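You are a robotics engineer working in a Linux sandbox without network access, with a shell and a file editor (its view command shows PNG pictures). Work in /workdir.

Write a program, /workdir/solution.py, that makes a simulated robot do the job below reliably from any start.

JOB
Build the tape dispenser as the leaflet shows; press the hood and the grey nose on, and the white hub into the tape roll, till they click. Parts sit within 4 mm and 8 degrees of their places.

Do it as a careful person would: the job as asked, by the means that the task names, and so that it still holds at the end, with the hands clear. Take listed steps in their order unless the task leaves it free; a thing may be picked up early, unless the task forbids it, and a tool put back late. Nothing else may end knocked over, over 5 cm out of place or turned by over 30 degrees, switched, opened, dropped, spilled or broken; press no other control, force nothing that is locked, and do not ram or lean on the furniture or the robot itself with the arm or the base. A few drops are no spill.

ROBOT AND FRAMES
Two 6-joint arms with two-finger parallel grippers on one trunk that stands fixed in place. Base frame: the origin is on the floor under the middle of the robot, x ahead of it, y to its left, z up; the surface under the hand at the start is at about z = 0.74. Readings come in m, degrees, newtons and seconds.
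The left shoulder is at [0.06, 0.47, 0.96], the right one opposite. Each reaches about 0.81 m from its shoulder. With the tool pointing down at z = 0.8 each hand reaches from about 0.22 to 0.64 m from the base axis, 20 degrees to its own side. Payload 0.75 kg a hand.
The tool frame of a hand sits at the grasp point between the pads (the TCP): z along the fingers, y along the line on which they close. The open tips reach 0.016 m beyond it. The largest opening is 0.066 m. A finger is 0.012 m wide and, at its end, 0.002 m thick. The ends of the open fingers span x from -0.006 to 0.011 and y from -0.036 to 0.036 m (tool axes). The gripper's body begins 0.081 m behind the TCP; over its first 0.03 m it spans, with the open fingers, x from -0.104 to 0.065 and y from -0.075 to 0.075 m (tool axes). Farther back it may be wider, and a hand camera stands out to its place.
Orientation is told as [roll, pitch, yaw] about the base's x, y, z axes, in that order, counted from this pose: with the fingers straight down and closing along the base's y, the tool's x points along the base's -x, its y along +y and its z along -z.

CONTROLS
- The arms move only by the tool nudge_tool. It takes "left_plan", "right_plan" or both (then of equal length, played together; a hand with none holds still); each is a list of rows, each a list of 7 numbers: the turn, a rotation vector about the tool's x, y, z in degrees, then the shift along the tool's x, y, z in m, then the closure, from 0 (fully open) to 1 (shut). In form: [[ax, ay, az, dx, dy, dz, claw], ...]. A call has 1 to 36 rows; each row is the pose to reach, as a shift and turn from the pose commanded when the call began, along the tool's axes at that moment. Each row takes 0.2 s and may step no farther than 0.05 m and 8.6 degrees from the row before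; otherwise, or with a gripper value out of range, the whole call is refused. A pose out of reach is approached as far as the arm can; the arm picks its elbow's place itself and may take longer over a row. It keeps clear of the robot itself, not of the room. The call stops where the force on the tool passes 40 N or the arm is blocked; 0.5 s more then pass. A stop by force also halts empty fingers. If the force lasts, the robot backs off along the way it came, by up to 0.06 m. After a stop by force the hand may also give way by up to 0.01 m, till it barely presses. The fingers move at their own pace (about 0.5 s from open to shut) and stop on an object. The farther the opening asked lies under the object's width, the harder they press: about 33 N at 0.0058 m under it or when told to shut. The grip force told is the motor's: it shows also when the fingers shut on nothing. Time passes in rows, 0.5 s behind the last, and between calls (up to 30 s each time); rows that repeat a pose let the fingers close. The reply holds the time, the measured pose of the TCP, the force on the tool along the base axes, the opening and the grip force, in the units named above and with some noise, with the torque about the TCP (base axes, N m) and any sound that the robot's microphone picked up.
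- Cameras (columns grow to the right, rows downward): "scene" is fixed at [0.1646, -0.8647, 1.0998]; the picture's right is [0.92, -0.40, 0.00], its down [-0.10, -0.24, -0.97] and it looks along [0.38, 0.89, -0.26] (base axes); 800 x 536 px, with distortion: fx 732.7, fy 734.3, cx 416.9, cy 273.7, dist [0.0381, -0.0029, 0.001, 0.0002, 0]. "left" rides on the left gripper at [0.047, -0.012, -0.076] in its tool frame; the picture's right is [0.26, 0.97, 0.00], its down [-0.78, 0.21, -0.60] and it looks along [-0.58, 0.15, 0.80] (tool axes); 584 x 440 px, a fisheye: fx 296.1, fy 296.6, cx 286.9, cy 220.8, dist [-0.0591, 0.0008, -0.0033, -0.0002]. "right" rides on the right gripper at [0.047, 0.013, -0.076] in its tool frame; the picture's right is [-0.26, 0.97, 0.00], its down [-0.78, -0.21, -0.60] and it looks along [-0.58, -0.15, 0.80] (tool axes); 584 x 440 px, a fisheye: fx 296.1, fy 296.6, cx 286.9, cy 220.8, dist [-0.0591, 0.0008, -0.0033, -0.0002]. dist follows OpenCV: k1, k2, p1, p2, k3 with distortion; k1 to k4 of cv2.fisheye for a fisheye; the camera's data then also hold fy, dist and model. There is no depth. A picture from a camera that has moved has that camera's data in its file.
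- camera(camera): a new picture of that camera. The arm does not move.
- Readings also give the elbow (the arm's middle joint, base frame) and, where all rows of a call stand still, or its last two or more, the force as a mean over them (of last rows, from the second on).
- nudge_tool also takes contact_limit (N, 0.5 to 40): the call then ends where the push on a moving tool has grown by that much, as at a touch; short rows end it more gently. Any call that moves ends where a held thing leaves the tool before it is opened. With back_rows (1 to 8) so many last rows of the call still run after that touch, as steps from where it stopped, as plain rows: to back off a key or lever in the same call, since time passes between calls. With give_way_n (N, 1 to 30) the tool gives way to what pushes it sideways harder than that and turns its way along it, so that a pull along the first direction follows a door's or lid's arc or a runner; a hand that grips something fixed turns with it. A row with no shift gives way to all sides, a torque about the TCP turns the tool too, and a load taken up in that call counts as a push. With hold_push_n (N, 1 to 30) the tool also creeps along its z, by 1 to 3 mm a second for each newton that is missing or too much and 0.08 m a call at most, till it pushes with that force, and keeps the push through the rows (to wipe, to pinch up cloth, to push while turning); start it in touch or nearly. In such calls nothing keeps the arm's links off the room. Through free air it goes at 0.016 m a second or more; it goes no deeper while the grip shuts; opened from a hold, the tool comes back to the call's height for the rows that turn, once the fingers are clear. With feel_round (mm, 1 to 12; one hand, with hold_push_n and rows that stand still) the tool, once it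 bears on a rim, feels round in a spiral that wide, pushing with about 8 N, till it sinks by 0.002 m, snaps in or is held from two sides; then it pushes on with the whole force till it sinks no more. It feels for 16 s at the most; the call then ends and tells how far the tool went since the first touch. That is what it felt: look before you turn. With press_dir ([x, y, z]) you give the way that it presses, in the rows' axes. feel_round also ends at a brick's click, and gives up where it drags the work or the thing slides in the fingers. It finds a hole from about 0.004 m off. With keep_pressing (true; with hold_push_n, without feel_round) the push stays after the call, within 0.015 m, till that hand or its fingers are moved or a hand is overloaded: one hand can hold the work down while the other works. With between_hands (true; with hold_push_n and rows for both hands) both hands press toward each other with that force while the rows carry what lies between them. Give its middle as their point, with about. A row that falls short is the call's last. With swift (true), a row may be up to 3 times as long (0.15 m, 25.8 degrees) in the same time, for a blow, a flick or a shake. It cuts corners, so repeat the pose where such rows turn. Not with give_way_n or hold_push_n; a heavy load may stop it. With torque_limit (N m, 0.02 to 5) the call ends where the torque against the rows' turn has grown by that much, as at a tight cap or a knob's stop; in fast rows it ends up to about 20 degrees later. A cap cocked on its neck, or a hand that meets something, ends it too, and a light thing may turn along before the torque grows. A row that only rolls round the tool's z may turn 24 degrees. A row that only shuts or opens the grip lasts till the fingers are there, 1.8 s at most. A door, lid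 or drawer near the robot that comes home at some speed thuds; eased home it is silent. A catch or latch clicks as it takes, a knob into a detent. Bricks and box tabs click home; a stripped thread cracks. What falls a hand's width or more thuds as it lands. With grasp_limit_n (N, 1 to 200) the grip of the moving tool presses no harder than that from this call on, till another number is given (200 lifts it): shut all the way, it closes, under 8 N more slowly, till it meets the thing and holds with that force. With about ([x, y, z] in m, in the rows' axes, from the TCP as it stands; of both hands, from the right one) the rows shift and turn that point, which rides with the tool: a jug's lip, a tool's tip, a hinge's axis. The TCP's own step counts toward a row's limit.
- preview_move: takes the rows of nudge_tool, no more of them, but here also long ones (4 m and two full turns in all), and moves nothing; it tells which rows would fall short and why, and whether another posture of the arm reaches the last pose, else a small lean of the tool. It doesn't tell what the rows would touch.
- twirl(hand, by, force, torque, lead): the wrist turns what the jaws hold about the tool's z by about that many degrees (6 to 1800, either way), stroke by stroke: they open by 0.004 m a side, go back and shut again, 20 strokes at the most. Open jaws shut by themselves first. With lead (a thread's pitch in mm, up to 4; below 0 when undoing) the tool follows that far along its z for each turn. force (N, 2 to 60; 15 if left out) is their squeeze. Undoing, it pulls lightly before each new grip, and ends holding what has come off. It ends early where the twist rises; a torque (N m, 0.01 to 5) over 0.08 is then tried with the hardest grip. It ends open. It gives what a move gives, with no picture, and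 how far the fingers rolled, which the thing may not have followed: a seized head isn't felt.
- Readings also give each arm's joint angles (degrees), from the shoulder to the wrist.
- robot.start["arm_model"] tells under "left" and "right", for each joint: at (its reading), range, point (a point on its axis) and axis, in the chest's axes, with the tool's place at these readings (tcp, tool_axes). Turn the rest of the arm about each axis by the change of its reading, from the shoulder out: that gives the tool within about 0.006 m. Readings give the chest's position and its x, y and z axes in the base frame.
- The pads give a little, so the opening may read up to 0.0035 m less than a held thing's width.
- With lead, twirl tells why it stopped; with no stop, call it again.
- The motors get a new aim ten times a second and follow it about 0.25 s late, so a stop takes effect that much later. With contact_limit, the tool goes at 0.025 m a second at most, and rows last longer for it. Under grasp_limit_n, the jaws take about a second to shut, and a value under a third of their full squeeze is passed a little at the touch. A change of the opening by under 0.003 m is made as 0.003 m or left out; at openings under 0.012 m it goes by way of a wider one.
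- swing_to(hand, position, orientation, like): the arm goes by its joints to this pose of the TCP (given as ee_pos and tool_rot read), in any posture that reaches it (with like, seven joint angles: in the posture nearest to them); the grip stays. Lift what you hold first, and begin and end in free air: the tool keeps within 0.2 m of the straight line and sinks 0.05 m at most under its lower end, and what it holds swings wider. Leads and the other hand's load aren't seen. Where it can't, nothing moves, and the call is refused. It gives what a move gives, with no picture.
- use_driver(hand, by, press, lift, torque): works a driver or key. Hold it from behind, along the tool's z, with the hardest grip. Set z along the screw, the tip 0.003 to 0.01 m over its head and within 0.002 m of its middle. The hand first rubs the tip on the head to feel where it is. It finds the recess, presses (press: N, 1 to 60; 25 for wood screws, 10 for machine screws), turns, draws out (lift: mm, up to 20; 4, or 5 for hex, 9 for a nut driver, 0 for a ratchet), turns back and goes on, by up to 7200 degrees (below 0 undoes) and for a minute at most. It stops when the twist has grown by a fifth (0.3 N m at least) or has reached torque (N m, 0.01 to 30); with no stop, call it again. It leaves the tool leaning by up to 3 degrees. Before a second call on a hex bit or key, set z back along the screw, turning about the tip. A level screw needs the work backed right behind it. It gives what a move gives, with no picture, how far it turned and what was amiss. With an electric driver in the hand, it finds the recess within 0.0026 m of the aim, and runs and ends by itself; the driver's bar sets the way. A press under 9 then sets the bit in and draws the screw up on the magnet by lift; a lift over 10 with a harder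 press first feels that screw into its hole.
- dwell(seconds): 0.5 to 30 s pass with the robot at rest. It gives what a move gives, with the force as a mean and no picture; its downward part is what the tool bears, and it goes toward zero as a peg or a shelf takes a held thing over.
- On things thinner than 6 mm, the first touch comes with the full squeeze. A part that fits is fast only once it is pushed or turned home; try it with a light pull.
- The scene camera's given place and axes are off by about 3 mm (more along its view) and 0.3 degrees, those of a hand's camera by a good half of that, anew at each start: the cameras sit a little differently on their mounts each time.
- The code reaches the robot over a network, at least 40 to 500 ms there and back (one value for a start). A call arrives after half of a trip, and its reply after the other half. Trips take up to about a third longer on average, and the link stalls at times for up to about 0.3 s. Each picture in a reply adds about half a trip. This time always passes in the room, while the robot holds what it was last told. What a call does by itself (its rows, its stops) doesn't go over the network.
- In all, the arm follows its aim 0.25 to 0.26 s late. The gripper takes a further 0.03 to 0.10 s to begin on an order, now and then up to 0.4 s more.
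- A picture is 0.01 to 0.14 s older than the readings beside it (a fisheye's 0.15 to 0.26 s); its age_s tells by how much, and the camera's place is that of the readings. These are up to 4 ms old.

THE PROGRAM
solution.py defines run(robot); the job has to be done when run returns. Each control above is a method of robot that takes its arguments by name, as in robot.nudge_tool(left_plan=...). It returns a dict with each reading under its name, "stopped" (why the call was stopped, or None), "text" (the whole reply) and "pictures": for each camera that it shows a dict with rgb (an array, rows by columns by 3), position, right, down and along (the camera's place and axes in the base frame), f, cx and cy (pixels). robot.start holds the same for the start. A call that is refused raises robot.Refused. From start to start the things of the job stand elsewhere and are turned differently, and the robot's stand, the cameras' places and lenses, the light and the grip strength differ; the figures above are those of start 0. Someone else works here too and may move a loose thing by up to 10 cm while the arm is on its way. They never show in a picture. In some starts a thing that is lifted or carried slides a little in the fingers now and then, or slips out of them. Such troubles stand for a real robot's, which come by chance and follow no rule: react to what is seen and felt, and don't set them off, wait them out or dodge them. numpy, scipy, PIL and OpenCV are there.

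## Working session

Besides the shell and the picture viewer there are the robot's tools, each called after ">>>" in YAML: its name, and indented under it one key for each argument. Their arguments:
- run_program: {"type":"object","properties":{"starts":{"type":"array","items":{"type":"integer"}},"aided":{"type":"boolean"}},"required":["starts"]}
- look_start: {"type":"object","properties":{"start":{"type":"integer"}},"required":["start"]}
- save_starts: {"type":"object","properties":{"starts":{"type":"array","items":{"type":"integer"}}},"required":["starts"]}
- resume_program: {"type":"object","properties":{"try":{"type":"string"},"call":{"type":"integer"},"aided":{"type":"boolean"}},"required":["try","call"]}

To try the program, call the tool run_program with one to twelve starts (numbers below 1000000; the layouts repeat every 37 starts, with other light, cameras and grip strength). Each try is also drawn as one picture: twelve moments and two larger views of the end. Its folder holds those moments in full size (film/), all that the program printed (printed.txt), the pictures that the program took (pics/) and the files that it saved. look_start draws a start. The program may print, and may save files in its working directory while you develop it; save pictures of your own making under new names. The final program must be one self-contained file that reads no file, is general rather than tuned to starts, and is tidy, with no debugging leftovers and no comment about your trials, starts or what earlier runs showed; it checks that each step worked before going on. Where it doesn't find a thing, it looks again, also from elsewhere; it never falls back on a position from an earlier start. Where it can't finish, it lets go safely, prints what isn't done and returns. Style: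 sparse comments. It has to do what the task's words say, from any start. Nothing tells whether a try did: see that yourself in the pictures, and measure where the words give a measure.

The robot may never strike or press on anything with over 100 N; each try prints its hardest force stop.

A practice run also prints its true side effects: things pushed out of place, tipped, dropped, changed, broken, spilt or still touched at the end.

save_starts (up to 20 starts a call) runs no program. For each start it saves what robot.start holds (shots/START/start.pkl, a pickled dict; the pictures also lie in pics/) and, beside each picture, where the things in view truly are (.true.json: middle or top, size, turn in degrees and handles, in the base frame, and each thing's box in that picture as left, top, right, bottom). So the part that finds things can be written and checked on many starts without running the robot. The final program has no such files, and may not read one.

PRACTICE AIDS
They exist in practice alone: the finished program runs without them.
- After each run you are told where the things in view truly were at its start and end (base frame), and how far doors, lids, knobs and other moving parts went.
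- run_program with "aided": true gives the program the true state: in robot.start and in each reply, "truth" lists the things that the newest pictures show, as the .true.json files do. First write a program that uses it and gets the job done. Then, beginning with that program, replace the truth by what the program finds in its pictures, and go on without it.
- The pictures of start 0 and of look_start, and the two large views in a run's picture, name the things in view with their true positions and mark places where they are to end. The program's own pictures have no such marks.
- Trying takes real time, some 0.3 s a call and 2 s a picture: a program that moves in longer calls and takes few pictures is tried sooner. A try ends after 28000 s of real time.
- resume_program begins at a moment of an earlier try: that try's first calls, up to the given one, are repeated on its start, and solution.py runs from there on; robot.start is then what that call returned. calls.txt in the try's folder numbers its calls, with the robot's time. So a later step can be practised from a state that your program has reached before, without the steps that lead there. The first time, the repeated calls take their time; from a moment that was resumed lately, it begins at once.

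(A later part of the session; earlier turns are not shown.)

```bash
cd /workdir; cat src/a_geom.py src/b_models.py src/c_vision.py
```

```text
"""Builds the tape dispenser with two arms, guided by shape models fitted to the camera pictures."""
import contextlib
import copy
import itertools

import cv2
import numpy as np
from scipy.linalg import block_diag
from scipy.ndimage import gaussian_filter1d
from scipy.spatial import ConvexHull
from scipy.spatial.transform import Rotation

MM = 1e-3
DEG = np.pi / 180
X, Y, Z = np.eye(3)


# ---------------------------------------------------------------- poses

def unit(v):
    v = np.asarray(v, float)
    return v / np.maximum(np.linalg.norm(v, axis=-1, keepdims=True), 1e-12)


def skew(v):
    return np.array([[0, -v[2], v[1]], [v[2], 0, -v[0]], [-v[1], v[0], 0]])


def rot(v):
    angle = np.linalg.norm(v)
    if angle < 1e-12:
        return np.eye(3)
    k = skew(np.asarray(v) / angle)
    return np.eye(3) + np.sin(angle) * k + (1 - np.cos(angle)) * k @ k


def rotvec(R):
    return Rotation.from_matrix(R[:3, :3]).as_rotvec()


def pose(p=(0, 0, 0), R=None):
    T = np.eye(4)
    T[:3, 3] = p
    if R is not None:
        T[:3, :3] = R
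    return T


def inv(T):
    return pose(-T[:3, :3].T @ T[:3, 3], T[:3, :3].T)


def apply(T, P):
    return np.asarray(P) @ T[:3, :3].T + T[:3, 3]


def shifted(T, v):
    return pose(v) @ T


def motion(step, pivot):
    """The motion that turns by step[3:] about the pivot and shifts by step[:3]."""
    R = rot(step[3:])
    return pose(pivot + step[:3] - R @ pivot, R)


def difference(A, B, pivot):
    """The step whose motion about the pivot takes B to A."""
    M = A @ inv(B)
    return np.r_[apply(M, pivot) - pivot, rotvec(M)]


def blend(A, B, s):
    return motion(s * difference(B, A, A[:3, 3]), A[:3, 3]) @ A


def angle_between(a, b):
    return np.arccos(np.clip(unit(a) @ unit(b), -1, 1))


def spread(shift, turn):
    """A covariance of a step from deviations in mm and degrees."""
    return np.diag(np.r_[np.broadcast_to(shift, 3) * MM, np.broadcast_to(turn, 3) * DEG] ** 2)


# ---------------------------------------------------------------- solids

class Prism:
    """An outline with holes (mm), drawn out along the z of its frame. Bevels: lower, upper and upright edges."""

    def __init__(self, outline, lo, hi, paint, holes=(), frame=np.eye(4), bevel=0.0, spacing=1.0):
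        loops = []
        for k, loop in enumerate([outline, *holes]):
            loop = np.array(loop, float) * MM
            after = np.roll(loop, -1, 0)
            anticlockwise = np.sum(loop[:, 0] * after[:, 1] - loop[:, 1] * after[:, 0]) > 0
            loops.append(loop if anticlockwise == (k == 0) else loop[::-1])
        self.corner = np.vstack(loops)
        self.side = np.vstack([np.roll(loop, -1, 0) - loop for loop in loops])
        before = np.vstack([loop - np.roll(loop, 1, 0) for loop in loops])
        self.normal, self.normal_before = (unit(np.c_[s[:, 1], -s[:, 0], 0 * s[:, 0]]) for s in (self.side, before))
        self.lo, self.hi, self.paint, self.frame = lo * MM, hi * MM, paint, frame
        self.bevel, self.spacing = np.broadcast_to(bevel, 3) * MM, spacing * MM
        self.points = apply(frame, np.vstack([np.c_[self.corner, np.full(len(self.corner), z)] for z in (self.lo, self.hi)]))
        self.centre = (self.points.min(0) + self.points.max(0)) / 2
        self.radius = np.linalg.norm(self.points - self.centre, axis=1).max()

    def edges(self):
        """Rows of: point, run, the normals of both faces, bevel."""
        rows = []
        for c, s, n, m in zip(self.corner, self.side, self.normal, self.normal_before):
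            lines = (np.r_[c, self.lo], np.r_[s, 0], -Z), (np.r_[c, self.hi], np.r_[s, 0], Z), (np.r_[c, self.lo], Z * (self.hi - self.lo), m)
            for (a, run, other), bevel in zip(lines, self.bevel):
                length = np.linalg.norm(run)
                count = max(1, round(length / self.spacing))
                t = (np.arange(count) + 0.5) / count
                t = t[np.minimum(t, 1 - t) * length > 0.8 * self.bevel.max()] if length > 4 * self.bevel.max() else t
                rest = np.r_[(np.array([run / count, n, other]) @ self.frame[:3, :3].T).ravel(), bevel]
                rows.append(np.c_[apply(self.frame, a + t[:, None] * run), np.tile(rest, (len(t), 1))])
        return np.vstack(rows)

    def cast(self, origin, rays):
        R = self.frame[:3, :3]
        o, d = (origin - self.frame[:3, 3]) @ R, rays @ R
        to, e = self.corner - o[:2], self.side
        det = d[:, :1] * e[:, 1] - d[:, 1:2] * e[:, 0] + 1e-15
        t = (to[:, 0] * e[:, 1] - to[:, 1] * e[:, 0]) / det
        s = (d[:, 1:2] * to[:, 0] - d[:, :1] * to[:, 1]) / det
        crosses = (s >= 0) & (s < 1) & (t > 0)
        z = o[2] + t * d[:, 2:]
        wall = np.where(crosses & (z >= self.lo) & (z <= self.hi), t, np.inf)
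        first = wall.argmin(1)
        depth, normal = wall[np.arange(len(d)), first], self.normal[first]
        if not self.lo < o[2] < self.hi:
            above = o[2] >= self.hi
            cap = ((self.hi if above else self.lo) - o[2]) / (d[:, 2] + 1e-15)
            on_cap = (cap > 0) & ((crosses & (t > cap[:, None])).sum(1) % 2 == 1)
            depth = np.where(on_cap, cap, depth)
            normal[on_cap] = Z if above else -Z
        return depth, normal @ R.T

    def distance(self, P):
        P = (P - self.frame[:3, 3]) @ self.frame[:3, :3]
        dx, dy = P[:, :1] - self.corner[:, 0], P[:, 1:2] - self.corner[:, 1]
        ex, ey = self.side.T
        t = np.clip((dx * ex + dy * ey) / (ex * ex + ey * ey), 0, 1)
        flat = np.hypot(dx - t * ex, dy - t * ey).min(1)
        inside = (((dy >= 0) != (dy >= ey)) & (dx < dy * ex / (ey + 1e-15))).sum(1) % 2 == 1
        flat[inside] *= -1
        tall = np.maximum(self.lo - P[:, 2], P[:, 2] - self.hi)
        return np.hypot(np.maximum(flat, 0), np.maximum(tall, 0)) + np.minimum(np.maximum(flat, tall), 0)


class Hull:
    """The convex hull of points (mm)."""

    def __init__(self, points, paint, with_edges=False):
        self.points, self.paint, self.with_edges = np.array(points, float) * MM, paint, with_edges
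        self.hull = ConvexHull(self.points)
        self.planes = np.unique(self.hull.equations.round(6), axis=0)
        self.centre = (self.points.min(0) + self.points.max(0)) / 2
        self.radius = np.linalg.norm(self.points - self.centre, axis=1).max()

    def edges(self):
        rows = [np.zeros((0, 13))]
        for i, j in itertools.combinations(range(len(self.points) if self.with_edges else 0), 2):
            faces = np.isin(self.hull.simplices, (i, j)).sum(1) == 2
            normals = self.hull.equations[faces, :3]
            if len(normals) == 2 and normals[0] @ normals[1] < 0.95:
                run = self.points[j] - self.points[i]
                count = max(1, round(np.linalg.norm(run) / MM))
                t = (np.arange(count)[:, None] + 0.5) / count
                rows.append(np.c_[self.points[i] + t * run, np.tile(np.r_[run / count, normals.ravel(), 0], (count, 1))])
        return np.vstack(rows)

    def surface(self, spacing):
        """Points all over it, about so many mm apart."""
        points = []
        for a, b, c in self.points[self.hull.simplices]:
            n = int(np.linalg.norm([b - a, c - a, c - b], axis=1).max() / (0.7 * spacing * MM)) + 1
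            i, j = np.triu_indices(n + 1)
            points.append(a + np.outer(i, b - a) / n + np.outer(n - j, c - a) / n)
        points = np.vstack(points)
        return np.vstack([self.points, points[np.unique(np.rint(points / (spacing * MM)), axis=0, return_index=True)[1]]])

    def cast(self, origin, rays):
        closing = rays @ self.planes[:, :3].T + 1e-15
        t = -(self.planes[:, :3] @ origin + self.planes[:, 3]) / closing
        entry = np.where(closing < 0, t, -np.inf)
        near, far = entry.max(1), np.where(closing > 0, t, np.inf).min(1)
        return np.where((near < far) & (near > 0), near, np.inf), self.planes[entry.argmax(1), :3]

    def distance(self, P):
        return (P @ self.planes[:, :3].T + self.planes[:, 3]).max(1)


class Shape:
    def __init__(self, *solids):
        self.solids = solids
        self.edges = np.vstack([s.edges() for s in solids])
        self.points = np.vstack([s.points for s in solids])
        self.low, self.high = self.points.min(0), self.points.max(0)
        self.centres = np.array([s.centre for s in solids])
        self.radii = np.array([s.radius for s in solids])

    def distance(self, P, within=0.03):
        best = np.full(len(P), within)
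        near = np.linalg.norm(P[:, None] - self.centres, axis=2) < self.radii + within
        for k in np.flatnonzero(near.any(0)):
            best[near[:, k]] = np.minimum(best[near[:, k]], self.solids[k].distance(P[near[:, k]]))
        return best


def rectangle(width, length, x=0.0, y=0.0):
    return [(x + a * width / 2, y + b * length / 2) for a, b in ((-1, -1), (1, -1), (1, 1), (-1, 1))]


def circle(diameter, x=0.0, y=0.0, sides=40):
    a = np.arange(sides) * 2 * np.pi / sides
    r = diameter / (1 + np.cos(np.pi / sides))
    return np.c_[x + r * np.cos(a), y + r * np.sin(a)]


def mirrored(half):
    return list(half) + [(-a, b) for a, b in reversed(half)]


def block(width, length, lo, hi, paint, x=0.0, y=0.0, **more):
    return Prism(rectangle(width, length, x, y), lo, hi, paint, **more)


# ---------------------------------------------------------------- the things, in mm
# The work frame has its origin on the board under the middle of the dispenser's base.

ANY, HIDDEN, BLUE, WOOD, BROWN, TABLE, WHITE, TAPE, YELLOW, IRON, GREY, CAP, BLACK = range(13)
# Lowest and highest tint of each paint, counted from the board's wood.
TINTS = np.array([[(-9, -9, -9), (9, 9, 9)], [(-9, -9, -9), (9, 9, 9)],
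                  [(-2, 0.5, -0.45), (0.3, 3, -0.08)], [(-1, -0.12, -0.05), (0.7, 0.2, 0.04)],
                  [(-1.8, -0.4, -0.1), (0.1, 0.2, 0.04)], [(-0.9, 0.25, -0.08), (0.7, 0.55, 0.03)],
                  [(-0.7, 0.1, -0.08), (0.9, 0.55, 0.03)], [(-0.9, -0.25, -0.03), (0.7, 0.4, 0.15)],
                  [(-1, -1.2, 0.12), (0.6, -0.2, 0.5)], [(-1.9, 0.05, -0.2), (-0.25, 0.85, 0.02)],
                  [(-1.9, 0.12, -0.1), (0.4, 0.6, 0.03)], [(-1.5, 0.12, -0.1), (0.4, 0.6, 0.03)],
                  [(-2.6, 0.05, -0.12), (-0.3, 0.6, 0.06)]])
TINT_DOUBT = np.array([0.35, 0.15, 0.08])
WOOD_TINT = np.array([5.0, -0.5, 0.06])
HERE = np.eye(4)
SIDEWAYS = pose(R=np.array([Y, Z, X]).T)
SIGNS = (1, -1)


def at(x, y, z, R=None):
    return pose(np.array([x, y, z]) * MM, R)


def box(xs, ys, zs, paint=HIDDEN):
    return Hull(list(itertools.product(xs, ys, zs)), paint)


TABLE_LEVEL = -9 * MM
TABLE_TOP = Shape(box((-250, 900), (-1500, 1500), (-60, -9), TABLE))
BOARD = Shape(block(280, 640, -9, 0, WOOD, -40, spacing=2))
HOLDERS = Shape(
    *[block(7.6, 13.9, 0, 5.8, BROWN, a * 38, b * 90.25) for a in SIGNS for b in SIGNS],
    *[block(21.5, 7.6, 0, 5.8, BROWN, a * 31.05, b * 101) for a in SIGNS for b in SIGNS],
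    block(57.8, 104.6, 0, 6.7, BROWN, 30, -220, holes=[rectangle(42.7, 26.6, 30, y) for y in (-190, -250)]),
    block(57.8, 104.6, 0, 2, BROWN, 30, -220),
    block(84.8, 99.8, 0, 14, BROWN, 10, 220),
    block(16.5, 8.5, 0, 6.8, BROWN, -120, -150),
    Prism(circle(103.8, -115, 210), 0, 26.7, BROWN, holes=[circle(80, -115, 210)]),
    block(29, 29, 0, 21, BROWN, -115, 70),
    block(7.7, 25.6, 0, 3.7, BROWN, -120, -65),
    *[block(3.6, 4, 0, 13.7, BROWN, -120 + a * 17.5, -65 + b * 5.25) for a in SIGNS for b in SIGNS])
BASE = Shape(block(66, 192, 0, 6, BLUE),
             block(66, 192, 6, 22, BLUE, holes=[rectangle(7, 81.3, x, 42) for x in (-19, 19)]
                   + [rectangle(41.7, 25.6, 0, y) for y in (-38, -70)]))
WEIGHT = Shape(block(40, 24, -18, 18, IRON, bevel=1))
FORK = [(16 + y, z) for y, z in mirrored([(8, 26), (8, 42), (5.1, 42), (3.1, 37.4), (3.1, 32)])]
HOOD = Shape(block(48, 64, 0, 22, BLUE, holes=[rectangle(42, 58)], bevel=(0, 0, 2)), block(48, 64, 22, 26, BLUE, bevel=(0, 2, 2)),
             block(18, 10, 26, 37.8, BLUE, 0, -18, bevel=(0, 1, 1)),
             *[Prism(FORK, x - 2, x + 2, BLUE, frame=SIDEWAYS) for x in (-17, 17)])
NOSE = Shape(block(25, 17, -12.5, 3.5, GREY, holes=[rectangle(19, 11)], bevel=(0, 1, 1)), block(25, 17, 3.5, 12.5, CAP, bevel=(1, 1.5, 1.5)))
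ROLLER = Shape(Prism(circle(14, sides=20), -13, 13, YELLOW, frame=SIDEWAYS, bevel=(0.7, 0.7, 0)),
               Prism(circle(4.5, sides=16), -21, 21, GREY, frame=SIDEWAYS))
PLATE = Shape(Prism(mirrored([(40, -41), (40, -1), (16, 41), (7, 41), (3.75, 36), (3.75, 25)]), -3, 3, BLUE, frame=SIDEWAYS))
HUB = Shape(Prism(circle(81), 7, 9.6, WHITE), Prism(circle(76), -2, 7, WHITE), Prism(circle(72), -7, -2, WHITE),
            Prism(circle(13.7, sides=20), -14.5, 14.5, WHITE), Prism(circle(5.8, sides=16), -27, 27, WHITE))
ROLL = Shape(Prism(circle(94), -7, 7, TAPE, holes=[circle(76.2)]))
WHEEL = Shape(*HUB.solids, *ROLL.solids)
LEANING = pose(R=rot(Y * 30 * DEG)) @ SIDEWAYS
LEAFLET = Shape(block(420, 300, 0, 3, WHITE, 0, 156, frame=LEANING, spacing=2),
                block(184, 63.5, -0.1, 0, BLUE, -101, 52, frame=LEANING, spacing=2))
LEAFLET_STAND = Shape(Hull([(x, y, z) for x, z in ((1, 0), (200, 0), (156, 267)) for y in (-210, 210)], HIDDEN))
NEIGHBOURS = Shape(*[box((30, 500), (sign * 430, sign * 900), (-9, 50)) for sign in SIGNS])
PLATFORM = Shape(box((-300, 180), (-620, 620), (600, 845)), *[box((-30, 130), (y - 70, y + 70), (845, 1000)) for y in (-470, 470)])


def finger(sign):
    tip = [(x, sign * y, z) for z, xs, ys in ((16.2, (-0.8, 9.2), (0, 1.3)), (-34, (-18.8, 18.8), (4.9, 24.7))) for x in xs for y in ys]
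    profile = (-21, -33), (21, -33), (28, -39), (32, -46), (32, -53), (28, -60), (-27, -50), (-27, -58), (-21, -80), (21, -80)
    knuckle = [(x, sign * y, z) for x, z in profile for y in (4.1 - (z + 34) * 0.04, 28)]
    return Shape(Hull(tip, BLACK, with_edges=True), Hull(knuckle, HIDDEN))


FINGERS = [finger(sign) for sign in SIGNS]
HAND = Shape(box((-20, 20), (-62, 62), (-81, -62)), box((-20, 20), (-76, 76), (-107, -81)), box((-34, 34), (-76, 76), (-108, -100)),
             Hull([(x, y, z) for x, z in ((20, -79), (54, -69), (65, -80), (56, -93), (20, -91)) for y in (-24, 24)], HIDDEN),
             box((-36, 22), (-32, 32), (-200, -107)),
             Hull([(x, y, z) for x, z in ((-36, -106), (-104, -93), (-119, -114), (-76, -138), (-36, -127)) for y in (-24, 24)], HIDDEN))
HAND_CORNERS = np.vstack([HAND.solids[k].points for k in (1, 3, 5)])


def fingers(gap, tool=HERE):
    return [(shape, tool @ pose(Y * sign * gap / 2)) for shape, sign in zip(FINGERS, SIGNS)]


# ---------------------------------------------------------------- pictures

ON_A_LEVEL = np.array([1, 1, 0.03, 0.03, 0.03, 1])
PLAY = spread(0.7 * ON_A_LEVEL[:3], 0.35 * ON_A_LEVEL[3:])


class View:
    """A picture, with its lens and the pose of its camera."""

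    def __init__(self, picture):
        self.focal = np.array([picture["f"], picture.get("fy", picture["f"])])
        self.middle = np.array([picture["cx"], picture["cy"]])
< truncated lines 328-348 >
... * y
        s = 1 + r2 * (k[0] + r2 * (k[1] + r2 * k[4]))
        bent = np.stack([x * s + 2 * k[2] * x * y + k[3] * (r2 + 2 * x * x),
                         y * s + k[2] * (r2 + 2 * y * y) + 2 * k[3] * x * y], -1)
        return bent * self.focal + self.middle

    def pixels(self, P):
        return self.project(apply(inv(self.pose), P))

    def rays(self, uv):
        K = np.array([[self.focal[0], 0, self.middle[0]], [0, self.focal[1], self.middle[1]], [0, 0, 1]])
        uv = np.ascontiguousarray(uv, float).reshape(-1, 1, 2)
        xy = cv2.fisheye.undistortPoints(uv, K, self.dist[:4]) if self.fisheye else cv2.undistortPoints(uv, K, self.dist)
        return unit(np.c_[xy[:, 0], np.ones(len(xy))]) @ self.pose[:3, :3].T

    def covers(self, uv, margin=3):
        inside = np.all((uv > margin) & (uv < self.size - 1 - margin), axis=-1)
        if self.fisheye:
            inside &= np.linalg.norm(uv - self.middle, axis=-1) < 0.98 * self.focal[0] - margin
        return inside

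    def sharpness(self, distance):
        return np.clip(self.focal[0] / distance / 500 - 1, 0, 1)

    def meets(self, uv, things):
        """What the pixels should show, with the hand that carries the camera."""
        return cast(self.pose[:3, 3], self.rays(uv), [*things, *((s, self.pose @ T) for s, T in self.hiding)])

    def set_balance(self, things):
        uv = np.mgrid[8:self.size[0]:16, 8:self.size[1]:16].reshape(2, -1).T.astype(float)
        uv = uv[self.covers(uv, 10)]
        tint = tints(self.sample(uv[self.meets(uv, things)[2] == WOOD]))
        tint = tint[np.abs(tint[:, 1] - WOOD_TINT[1]) < 0.25]
        if len(tint) > 12:
            self.balance = np.median(tint, 0)

    def colour_match(self, points, paints, poses):
        """How well painted points agree with the picture, under each of many poses."""
        tint = tints(cv2.GaussianBlur(self.rgb, (0, 0), 1)) - self.balance
        seen_from = (inv(self.pose) @ poses).astype(np.float32)
        score = np.zeros(len(poses))
        for paint in np.unique(paints):
            P = points[paints == paint].astype(np.float32) @ seen_from[:, :3, :3].transpose(0, 2, 1) + seen_from[:, None, :3, 3]
            uv = self.project(P)
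            like = cv2.GaussianBlur(looks_like(tint, paint).astype(np.float32) ** 2, (0, 0), 2)
            score += np.where(self.covers(uv), self.sample(uv, like), 0.25).mean(1)
        return score

    def strangeness(self, things):
        """Maps, a third in size: how far off the things should show, how unlike them the picture looks, and its tint."""
        uv = np.mgrid[1:self.size[1]:3, 1:self.size[0]:3][::-1].transpose(1, 2, 0).astype(float)
        depth, paint, inside = np.zeros(uv.shape[:2], np.float32), np.zeros(uv.shape[:2], np.uint8), self.covers(uv, 8)
        depth[inside], _, paint[inside], _ = self.meets(uv[inside], things)
        tint = (tints(self.sample(uv, cv2.blur(self.rgb, (3, 3)))) - self.balance).astype(np.float32)
        odd = cv2.erode((1 - looks_like(tint, paint)).astype(np.float32), np.ones((2, 2)))
        for ground in (WOOD, TABLE):
            bare = paint == ground
            weight = (bare * looks_like(tint, ground) ** 2).astype(np.float32)
            for _ in range(3):
                usual = cv2.GaussianBlur(tint * weight[..., None], (0, 0), 12) / (cv2.GaussianBlur(weight, (0, 0), 12)[..., None] + 1e-9)
                off = (((tint - usual) / np.float32([0.25, 0.12, 0.1])) ** 2).sum(-1)
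                weight = bare / (1 + off) ** 2
            odd[bare] = (off / (1 + off))[bare]
        return cv2.erode(depth * (paint > HIDDEN), np.ones((2, 2))), odd, tint

    def unrest(self, place, radius, things):
        """How much the colour varies, round a place, within each face that the things should show."""
        grid = np.mgrid[-1:1:36j, -1:1:36j].reshape(2, -1).T
        uv = self.pixels(place) + grid[np.hypot(*grid.T) < 1] * radius * self.focal[0] / np.linalg.norm(place - self.pose[:3, 3])
        uv = uv[self.covers(uv)]
        _, normal, paint, _ = self.meets(uv, things)
        face = np.unique(np.c_[paint, np.rint(1.5 * normal)].astype(int), axis=0, return_inverse=True)[1].ravel()
        tint = tints(self.sample(uv)) / (0.15, 0.1, 0.06)
        usual = np.array([np.median(tint[face == k], 0) for k in range(face.max() + 1)])
        off = ((tint - usual[face]) ** 2).sum(1)
        return (off / (1 + off))[paint > HIDDEN].sum() / len(grid)

    def sample(self, uv, image=None):
        image = self.rgb if image is None else image
        flat = uv.reshape(-1, 2).astype(np.float32)
        padded = np.zeros((len(flat) // 1024 * 1024 + 1024, 2), np.float32)
        padded[:len(flat)] = flat
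        out = cv2.remap(image, padded.reshape(-1, 1024, 2), None, cv2.INTER_LINEAR, borderMode=cv2.BORDER_REPLICATE)
        return out.reshape(len(padded), -1)[:len(flat)].reshape(uv.shape[:-1] + image.shape[2:])


def cast(origin, rays, things):
    """Depth, normal, paint and index of what each ray meets first among (shape, pose) pairs."""
    depth, normal = np.full(len(rays), 9.0), np.zeros((len(rays), 3))
    paint, which = np.full(len(rays), ANY), np.full(len(rays), -1)
    for index, (shape, T) in enumerate(things):
        R = T[:3, :3]
        o, d = (origin - T[:3, 3]) @ R, rays @ R
        to = shape.centres - o
        tangent2 = (to * to).sum(1) - shape.radii ** 2
        near = d @ to.T >= np.where(tangent2 > 0, np.sqrt(np.abs(tangent2)), -9)
        for k in np.flatnonzero(near.any(0)):
            rows = np.flatnonzero(near[:, k])
            t, n = shape.solids[k].cast(o, d[rows])
            nearer = t < depth[rows]
            rows = rows[nearer]
            depth[rows], normal[rows] = t[nearer], n[nearer] @ R.T
            paint[rows], which[rows] = shape.solids[k].paint, index
    return depth, normal, paint, which


def painted_points(things, direction, low, high, each=40):
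    """Some points of each paint that the things show to rays along the direction, within a box."""
    rng = np.random.default_rng(0)
    origin = (np.array(low) + high) / 2 * MM - 5 * np.array(direction)
    rays = unit(rng.uniform(low, high, (20000, 3)) * MM - origin)
    depth, _, paint, _ = cast(origin, rays, things)
    rows = np.concatenate([np.flatnonzero(paint == p)[:each] for p in np.unique(paint[paint > HIDDEN])])
    return origin + rays[rows] * depth[rows, None], paint[rows]


def flat_poses(xs, ys, yaws, z):
    """A grid of poses, from ranges in mm and degrees."""
    turns = np.array([pose(R=rot(Z * a * DEG)) for a in np.arange(*yaws)])
    places = np.array([(x, y, z) for x in np.arange(*xs) for y in np.arange(*ys)]) * MM
    poses = np.tile(turns, (len(places), 1, 1, 1))
    poses[..., :3, 3] = places[:, None]
    return poses.reshape(-1, 4, 4)


class Contour:
    """The points of the things' edges that a view should show."""

    def __init__(self, view, things, others=(), step=4.0):
        eye = view.pose[:3, 3]
        rows = np.vstack([np.c_[apply(T, s.edges[:, :3]), (s.edges[:, 3:12].reshape(-1, 3) @ T[:3, :3].T).reshape(-1, 9),
                                s.edges[:, 12], np.full(len(s.edges), k)] for k, (s, T) in enumerate(things)])
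        sight = rows[:, :3] - eye
        front1, front2 = ((rows[:, k:k + 3] * sight).sum(1) < 0 for k in (6, 9))
        crease = (rows[:, 6:9] * rows[:, 9:12]).sum(1) < 0.9
        rows = rows[(front1 != front2) | (front1 & crease)]
        uv = view.pixels(rows[:, :3])
        run = view.pixels(rows[:, :3] + rows[:, 3:6]) - uv
        length = np.linalg.norm(run, axis=1) * view.covers(uv)
        keep = np.diff(np.floor(np.cumsum(length) / step), prepend=0) > 0
        rows, uv, along = rows[keep], uv[keep], unit(run[keep])
        across = np.c_[-along[:, 1], along[:, 0]]
        self.count = 0
        if not len(rows):
            return
        P = rows[:, :3]
        beside = uv + np.array([-2.0, -0.3, 0.3, 2.0])[:, None, None] * across
        rays, met = view.rays(beside), view.meets(beside, [*things, *others])
        depth, normal, paint, which = (m.reshape((4, len(P)) + m.shape[1:]) for m in met)
        off = ((eye + rays.reshape(4, -1, 3) * depth[..., None] - P) * normal).sum(2)

        def same(a, b):
            return (paint[a] == paint[b]) & ((which[a] < 0) | (((normal[a] * normal[b]).sum(1) > 0.9) & (np.abs(off[a] - off[b]) < 0.8 * MM)))

        distance = np.linalg.norm(P - eye, axis=1)
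        own = (which[1:3] == rows[:, 13]) & (np.abs(off[1:3]) < 0.3 * MM)
        free = own | (depth[1:3] > distance - 1.5 * MM)
        keep = own.any(0) & free.all(0) & ~same(1, 2) & (paint != HIDDEN).all(0)
        clean = same(0, 1) & same(2, 3)

        # A bevelled edge shows a little inside the sharp one.
        n1, n2, bevel = rows[:, 6:9], rows[:, 9:12], rows[:, 12:13]
        mid = unit(n1 + n2)
        grazing = unit(np.cross(rows[:, 3:6], P - eye))
        grazing *= np.sign((grazing * mid).sum(1))[:, None]
        outline = ~own.all(0) | (((n1 * (P - eye)).sum(1) < 0) != ((n2 * (P - eye)).sum(1) < 0))
        P = P + bevel * (np.where(outline[:, None], grazing, mid) - mid / (mid * n1).sum(1, keepdims=True))
        blur = np.where(outline, 0.1, 0.6) * bevel[:, 0] * view.focal[0] / distance

        self.count = int(keep.sum())
        self.points, self.along, self.across = P[keep], along[keep], across[keep]
        self.uv = view.pixels(self.points)
        self.paints = np.c_[np.where(clean, paint[1], paint[0]), np.where(clean, paint[2], paint[3])][keep]
        self.noise = np.hypot(np.where(clean, 0.4, 1.0), blur)[keep]
        self.owner = rows[keep, 13].astype(int)
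        self.outline = outline[keep]
        self.view = view

    def jacobian(self, pivot):
        """Pixels across the edge for each part of a step of the things."""
        g = np.stack([((self.view.pixels(self.points + 1e-5 * a) - self.uv) * self.across).sum(1) / 1e-5 for a in (X, Y, Z)], 1)
        return np.c_[g, np.cross(self.points - pivot, g)]

    def find(self, reach):
        """Looks across each edge: offsets and merits of the likely matches."""
        s = np.arange(-reach - 3, reach + 4.0)
        lines = self.uv[:, None] + s[:, None] * self.across[:, None]
        colour = sum(self.view.sample(lines + t * self.along[:, None]) for t in (-1.2, 0, 1.2)) / 3
        slope = np.linalg.norm(colour[:, 2:] - colour[:, :-2], axis=2)
        a, b, c = slope[:, 1:-3], slope[:, 2:-2], slope[:, 3:-1]
        offset = s[3:-3] + np.clip(0.5 * (a - c) / np.minimum(a - 2 * b + c, -1e-6), -0.5, 0.5)
        contrast = b / (colour[:, 3:-3].mean(2) * 0.06 + 5)
        merit = np.where((b >= a) & (b > c) & self.view.covers(lines[:, 3:-3]), contrast ** 2 / (1 + contrast ** 2), 0)
        tint = tints(colour) - self.view.balance
        merit *= looks_like(tint[:, :-6], self.paints[:, :1]) * looks_like(tint[:, 6:], self.paints[:, 1:])
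        return offset, merit


def tints(rgb):
    """Log brightness, blue against red, green against both."""
    r, g, b = np.moveaxis(np.log(rgb + 8), -1, 0)
    return np.stack([(r + g + b) / 3, b - r, g - (r + b) / 2], -1)


def looks_like(tint, paint):
    beyond = np.maximum(np.maximum(TINTS[paint, 0] - tint, tint - TINTS[paint, 1]), 0) / TINT_DOUBT
    return 1 / (1 + (beyond ** 2).sum(-1))


def match(offset, merit, J, noise, cov, prior_step, rng):
    """The step that lays the edges on their matches, its covariance, and each edge's support."""
    reach = offset.shape[1] // 2
    blur = max(1.0, reach / 6)
    starts = [np.zeros(len(cov))]
    if reach > 4:
        table = cv2.GaussianBlur(merit.astype(np.float32), (2 * int(3 * blur) + 1, 1), blur) * blur * 2.5
        table = np.pad(np.log1p(np.minimum(table, 1) * 3), ((0, 0), (1, 1)))
        some = rng.permutation(len(J))[:250]
        root = np.linalg.cholesky(cov)
        draws = rng.normal(size=(1500, len(cov))) * rng.uniform(0.3, 1.3, (1500, 1))
        steps = prior_step + draws @ root.T
        columns = np.clip(np.rint(steps @ J[some].T).astype(int) + reach + 1, 0, 2 * reach + 2)
        starts += list(steps[np.argsort(-table[some, columns].sum(1))[:5]])
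    best = np.argsort(-merit, axis=1)[:, :5]
    offset, merit = np.take_along_axis(offset, best, 1), np.take_along_axis(merit, best, 1)
    known = np.linalg.inv(cov)
    results = []
    for step in starts:
        for width in np.r_[np.geomspace(1.5 * blur, 0.4, 9), 0.3, 0.3]:
            variance = noise ** 2 + width ** 2
            residual = offset - (J @ step)[:, None]
            like = merit * np.exp(-0.5 * residual ** 2 / variance[:, None])
            share = like / (like.sum(1, keepdims=True) + 0.15)
            info = (J * (0.25 * share.sum(1) / variance)[:, None]).T @ J + known
            step = step + np.linalg.solve(info, J.T @ (0.25 * (share * residual).sum(1) / variance) + known @ (prior_step - step))
        score = 0.25 * np.log1p(like.sum(1) / 0.15).sum() - 0.5 * (step - prior_step) @ known @ (step - prior_step)
        results.append((score, step, np.linalg.inv(info), like.max(1)))
    return max(results, key=lambda r: r[0])[1:]


class Fit:
    """Fits things, as one rigid group, to views. The prior is a covariance of a step about the pivot.
    So many of the first things as are loose may also slide together against the rest."""

    def __init__(self, views, things, others, cov, pivot, step=4.0, rounds=3, loose=0):
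        self.move, self.slide, self.cov, self.quality, self.count = HERE, HERE, cov, 0.0, 0
        rng = np.random.default_rng(0)
        prior = block_diag(cov, PLAY) if loose else cov
        for turn in range(rounds):
            moved = [(shape, self.move @ (self.slide if k < loose else HERE) @ T) for k, (shape, T) in enumerate(things)]
            contours = [c for c in (Contour(v, moved, others, step) for v in views) if c.count]
            if sum(c.count for c in contours) < 8:
                self.quality, self.count = 0.0, 0
                return
            centre = apply(self.move, pivot)
            J, home = np.vstack([c.jacobian(centre) for c in contours]), difference(HERE, self.move, centre)
            if loose:
                J = np.c_[J, np.vstack([c.jacobian(self.move[:3, 3]) * (c.owner < loose)[:, None] for c in contours])]
                home = np.r_[home, difference(HERE, self.slide, np.zeros(3))]
            doubt = np.sqrt(np.percentile(((J @ prior) * J).sum(1), 80))
            reach = int(np.clip(2.5 * doubt / 2.5 ** turn + 3, 4, 30)) if turn < rounds - 1 else 4
            offset, merit = (np.vstack(part) for part in zip(*(c.find(reach) for c in contours)))
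            change, left, support = match(offset, merit, J, np.concatenate([c.noise for c in contours]), prior, home, rng)
            self.move, self.cov = motion(change[:6], centre) @ self.move, left[:6, :6]
            if loose:
                self.slide = motion(change[6:], np.zeros(3)) @ self.slide
            self.count, self.quality = len(J), float(support.mean())
```

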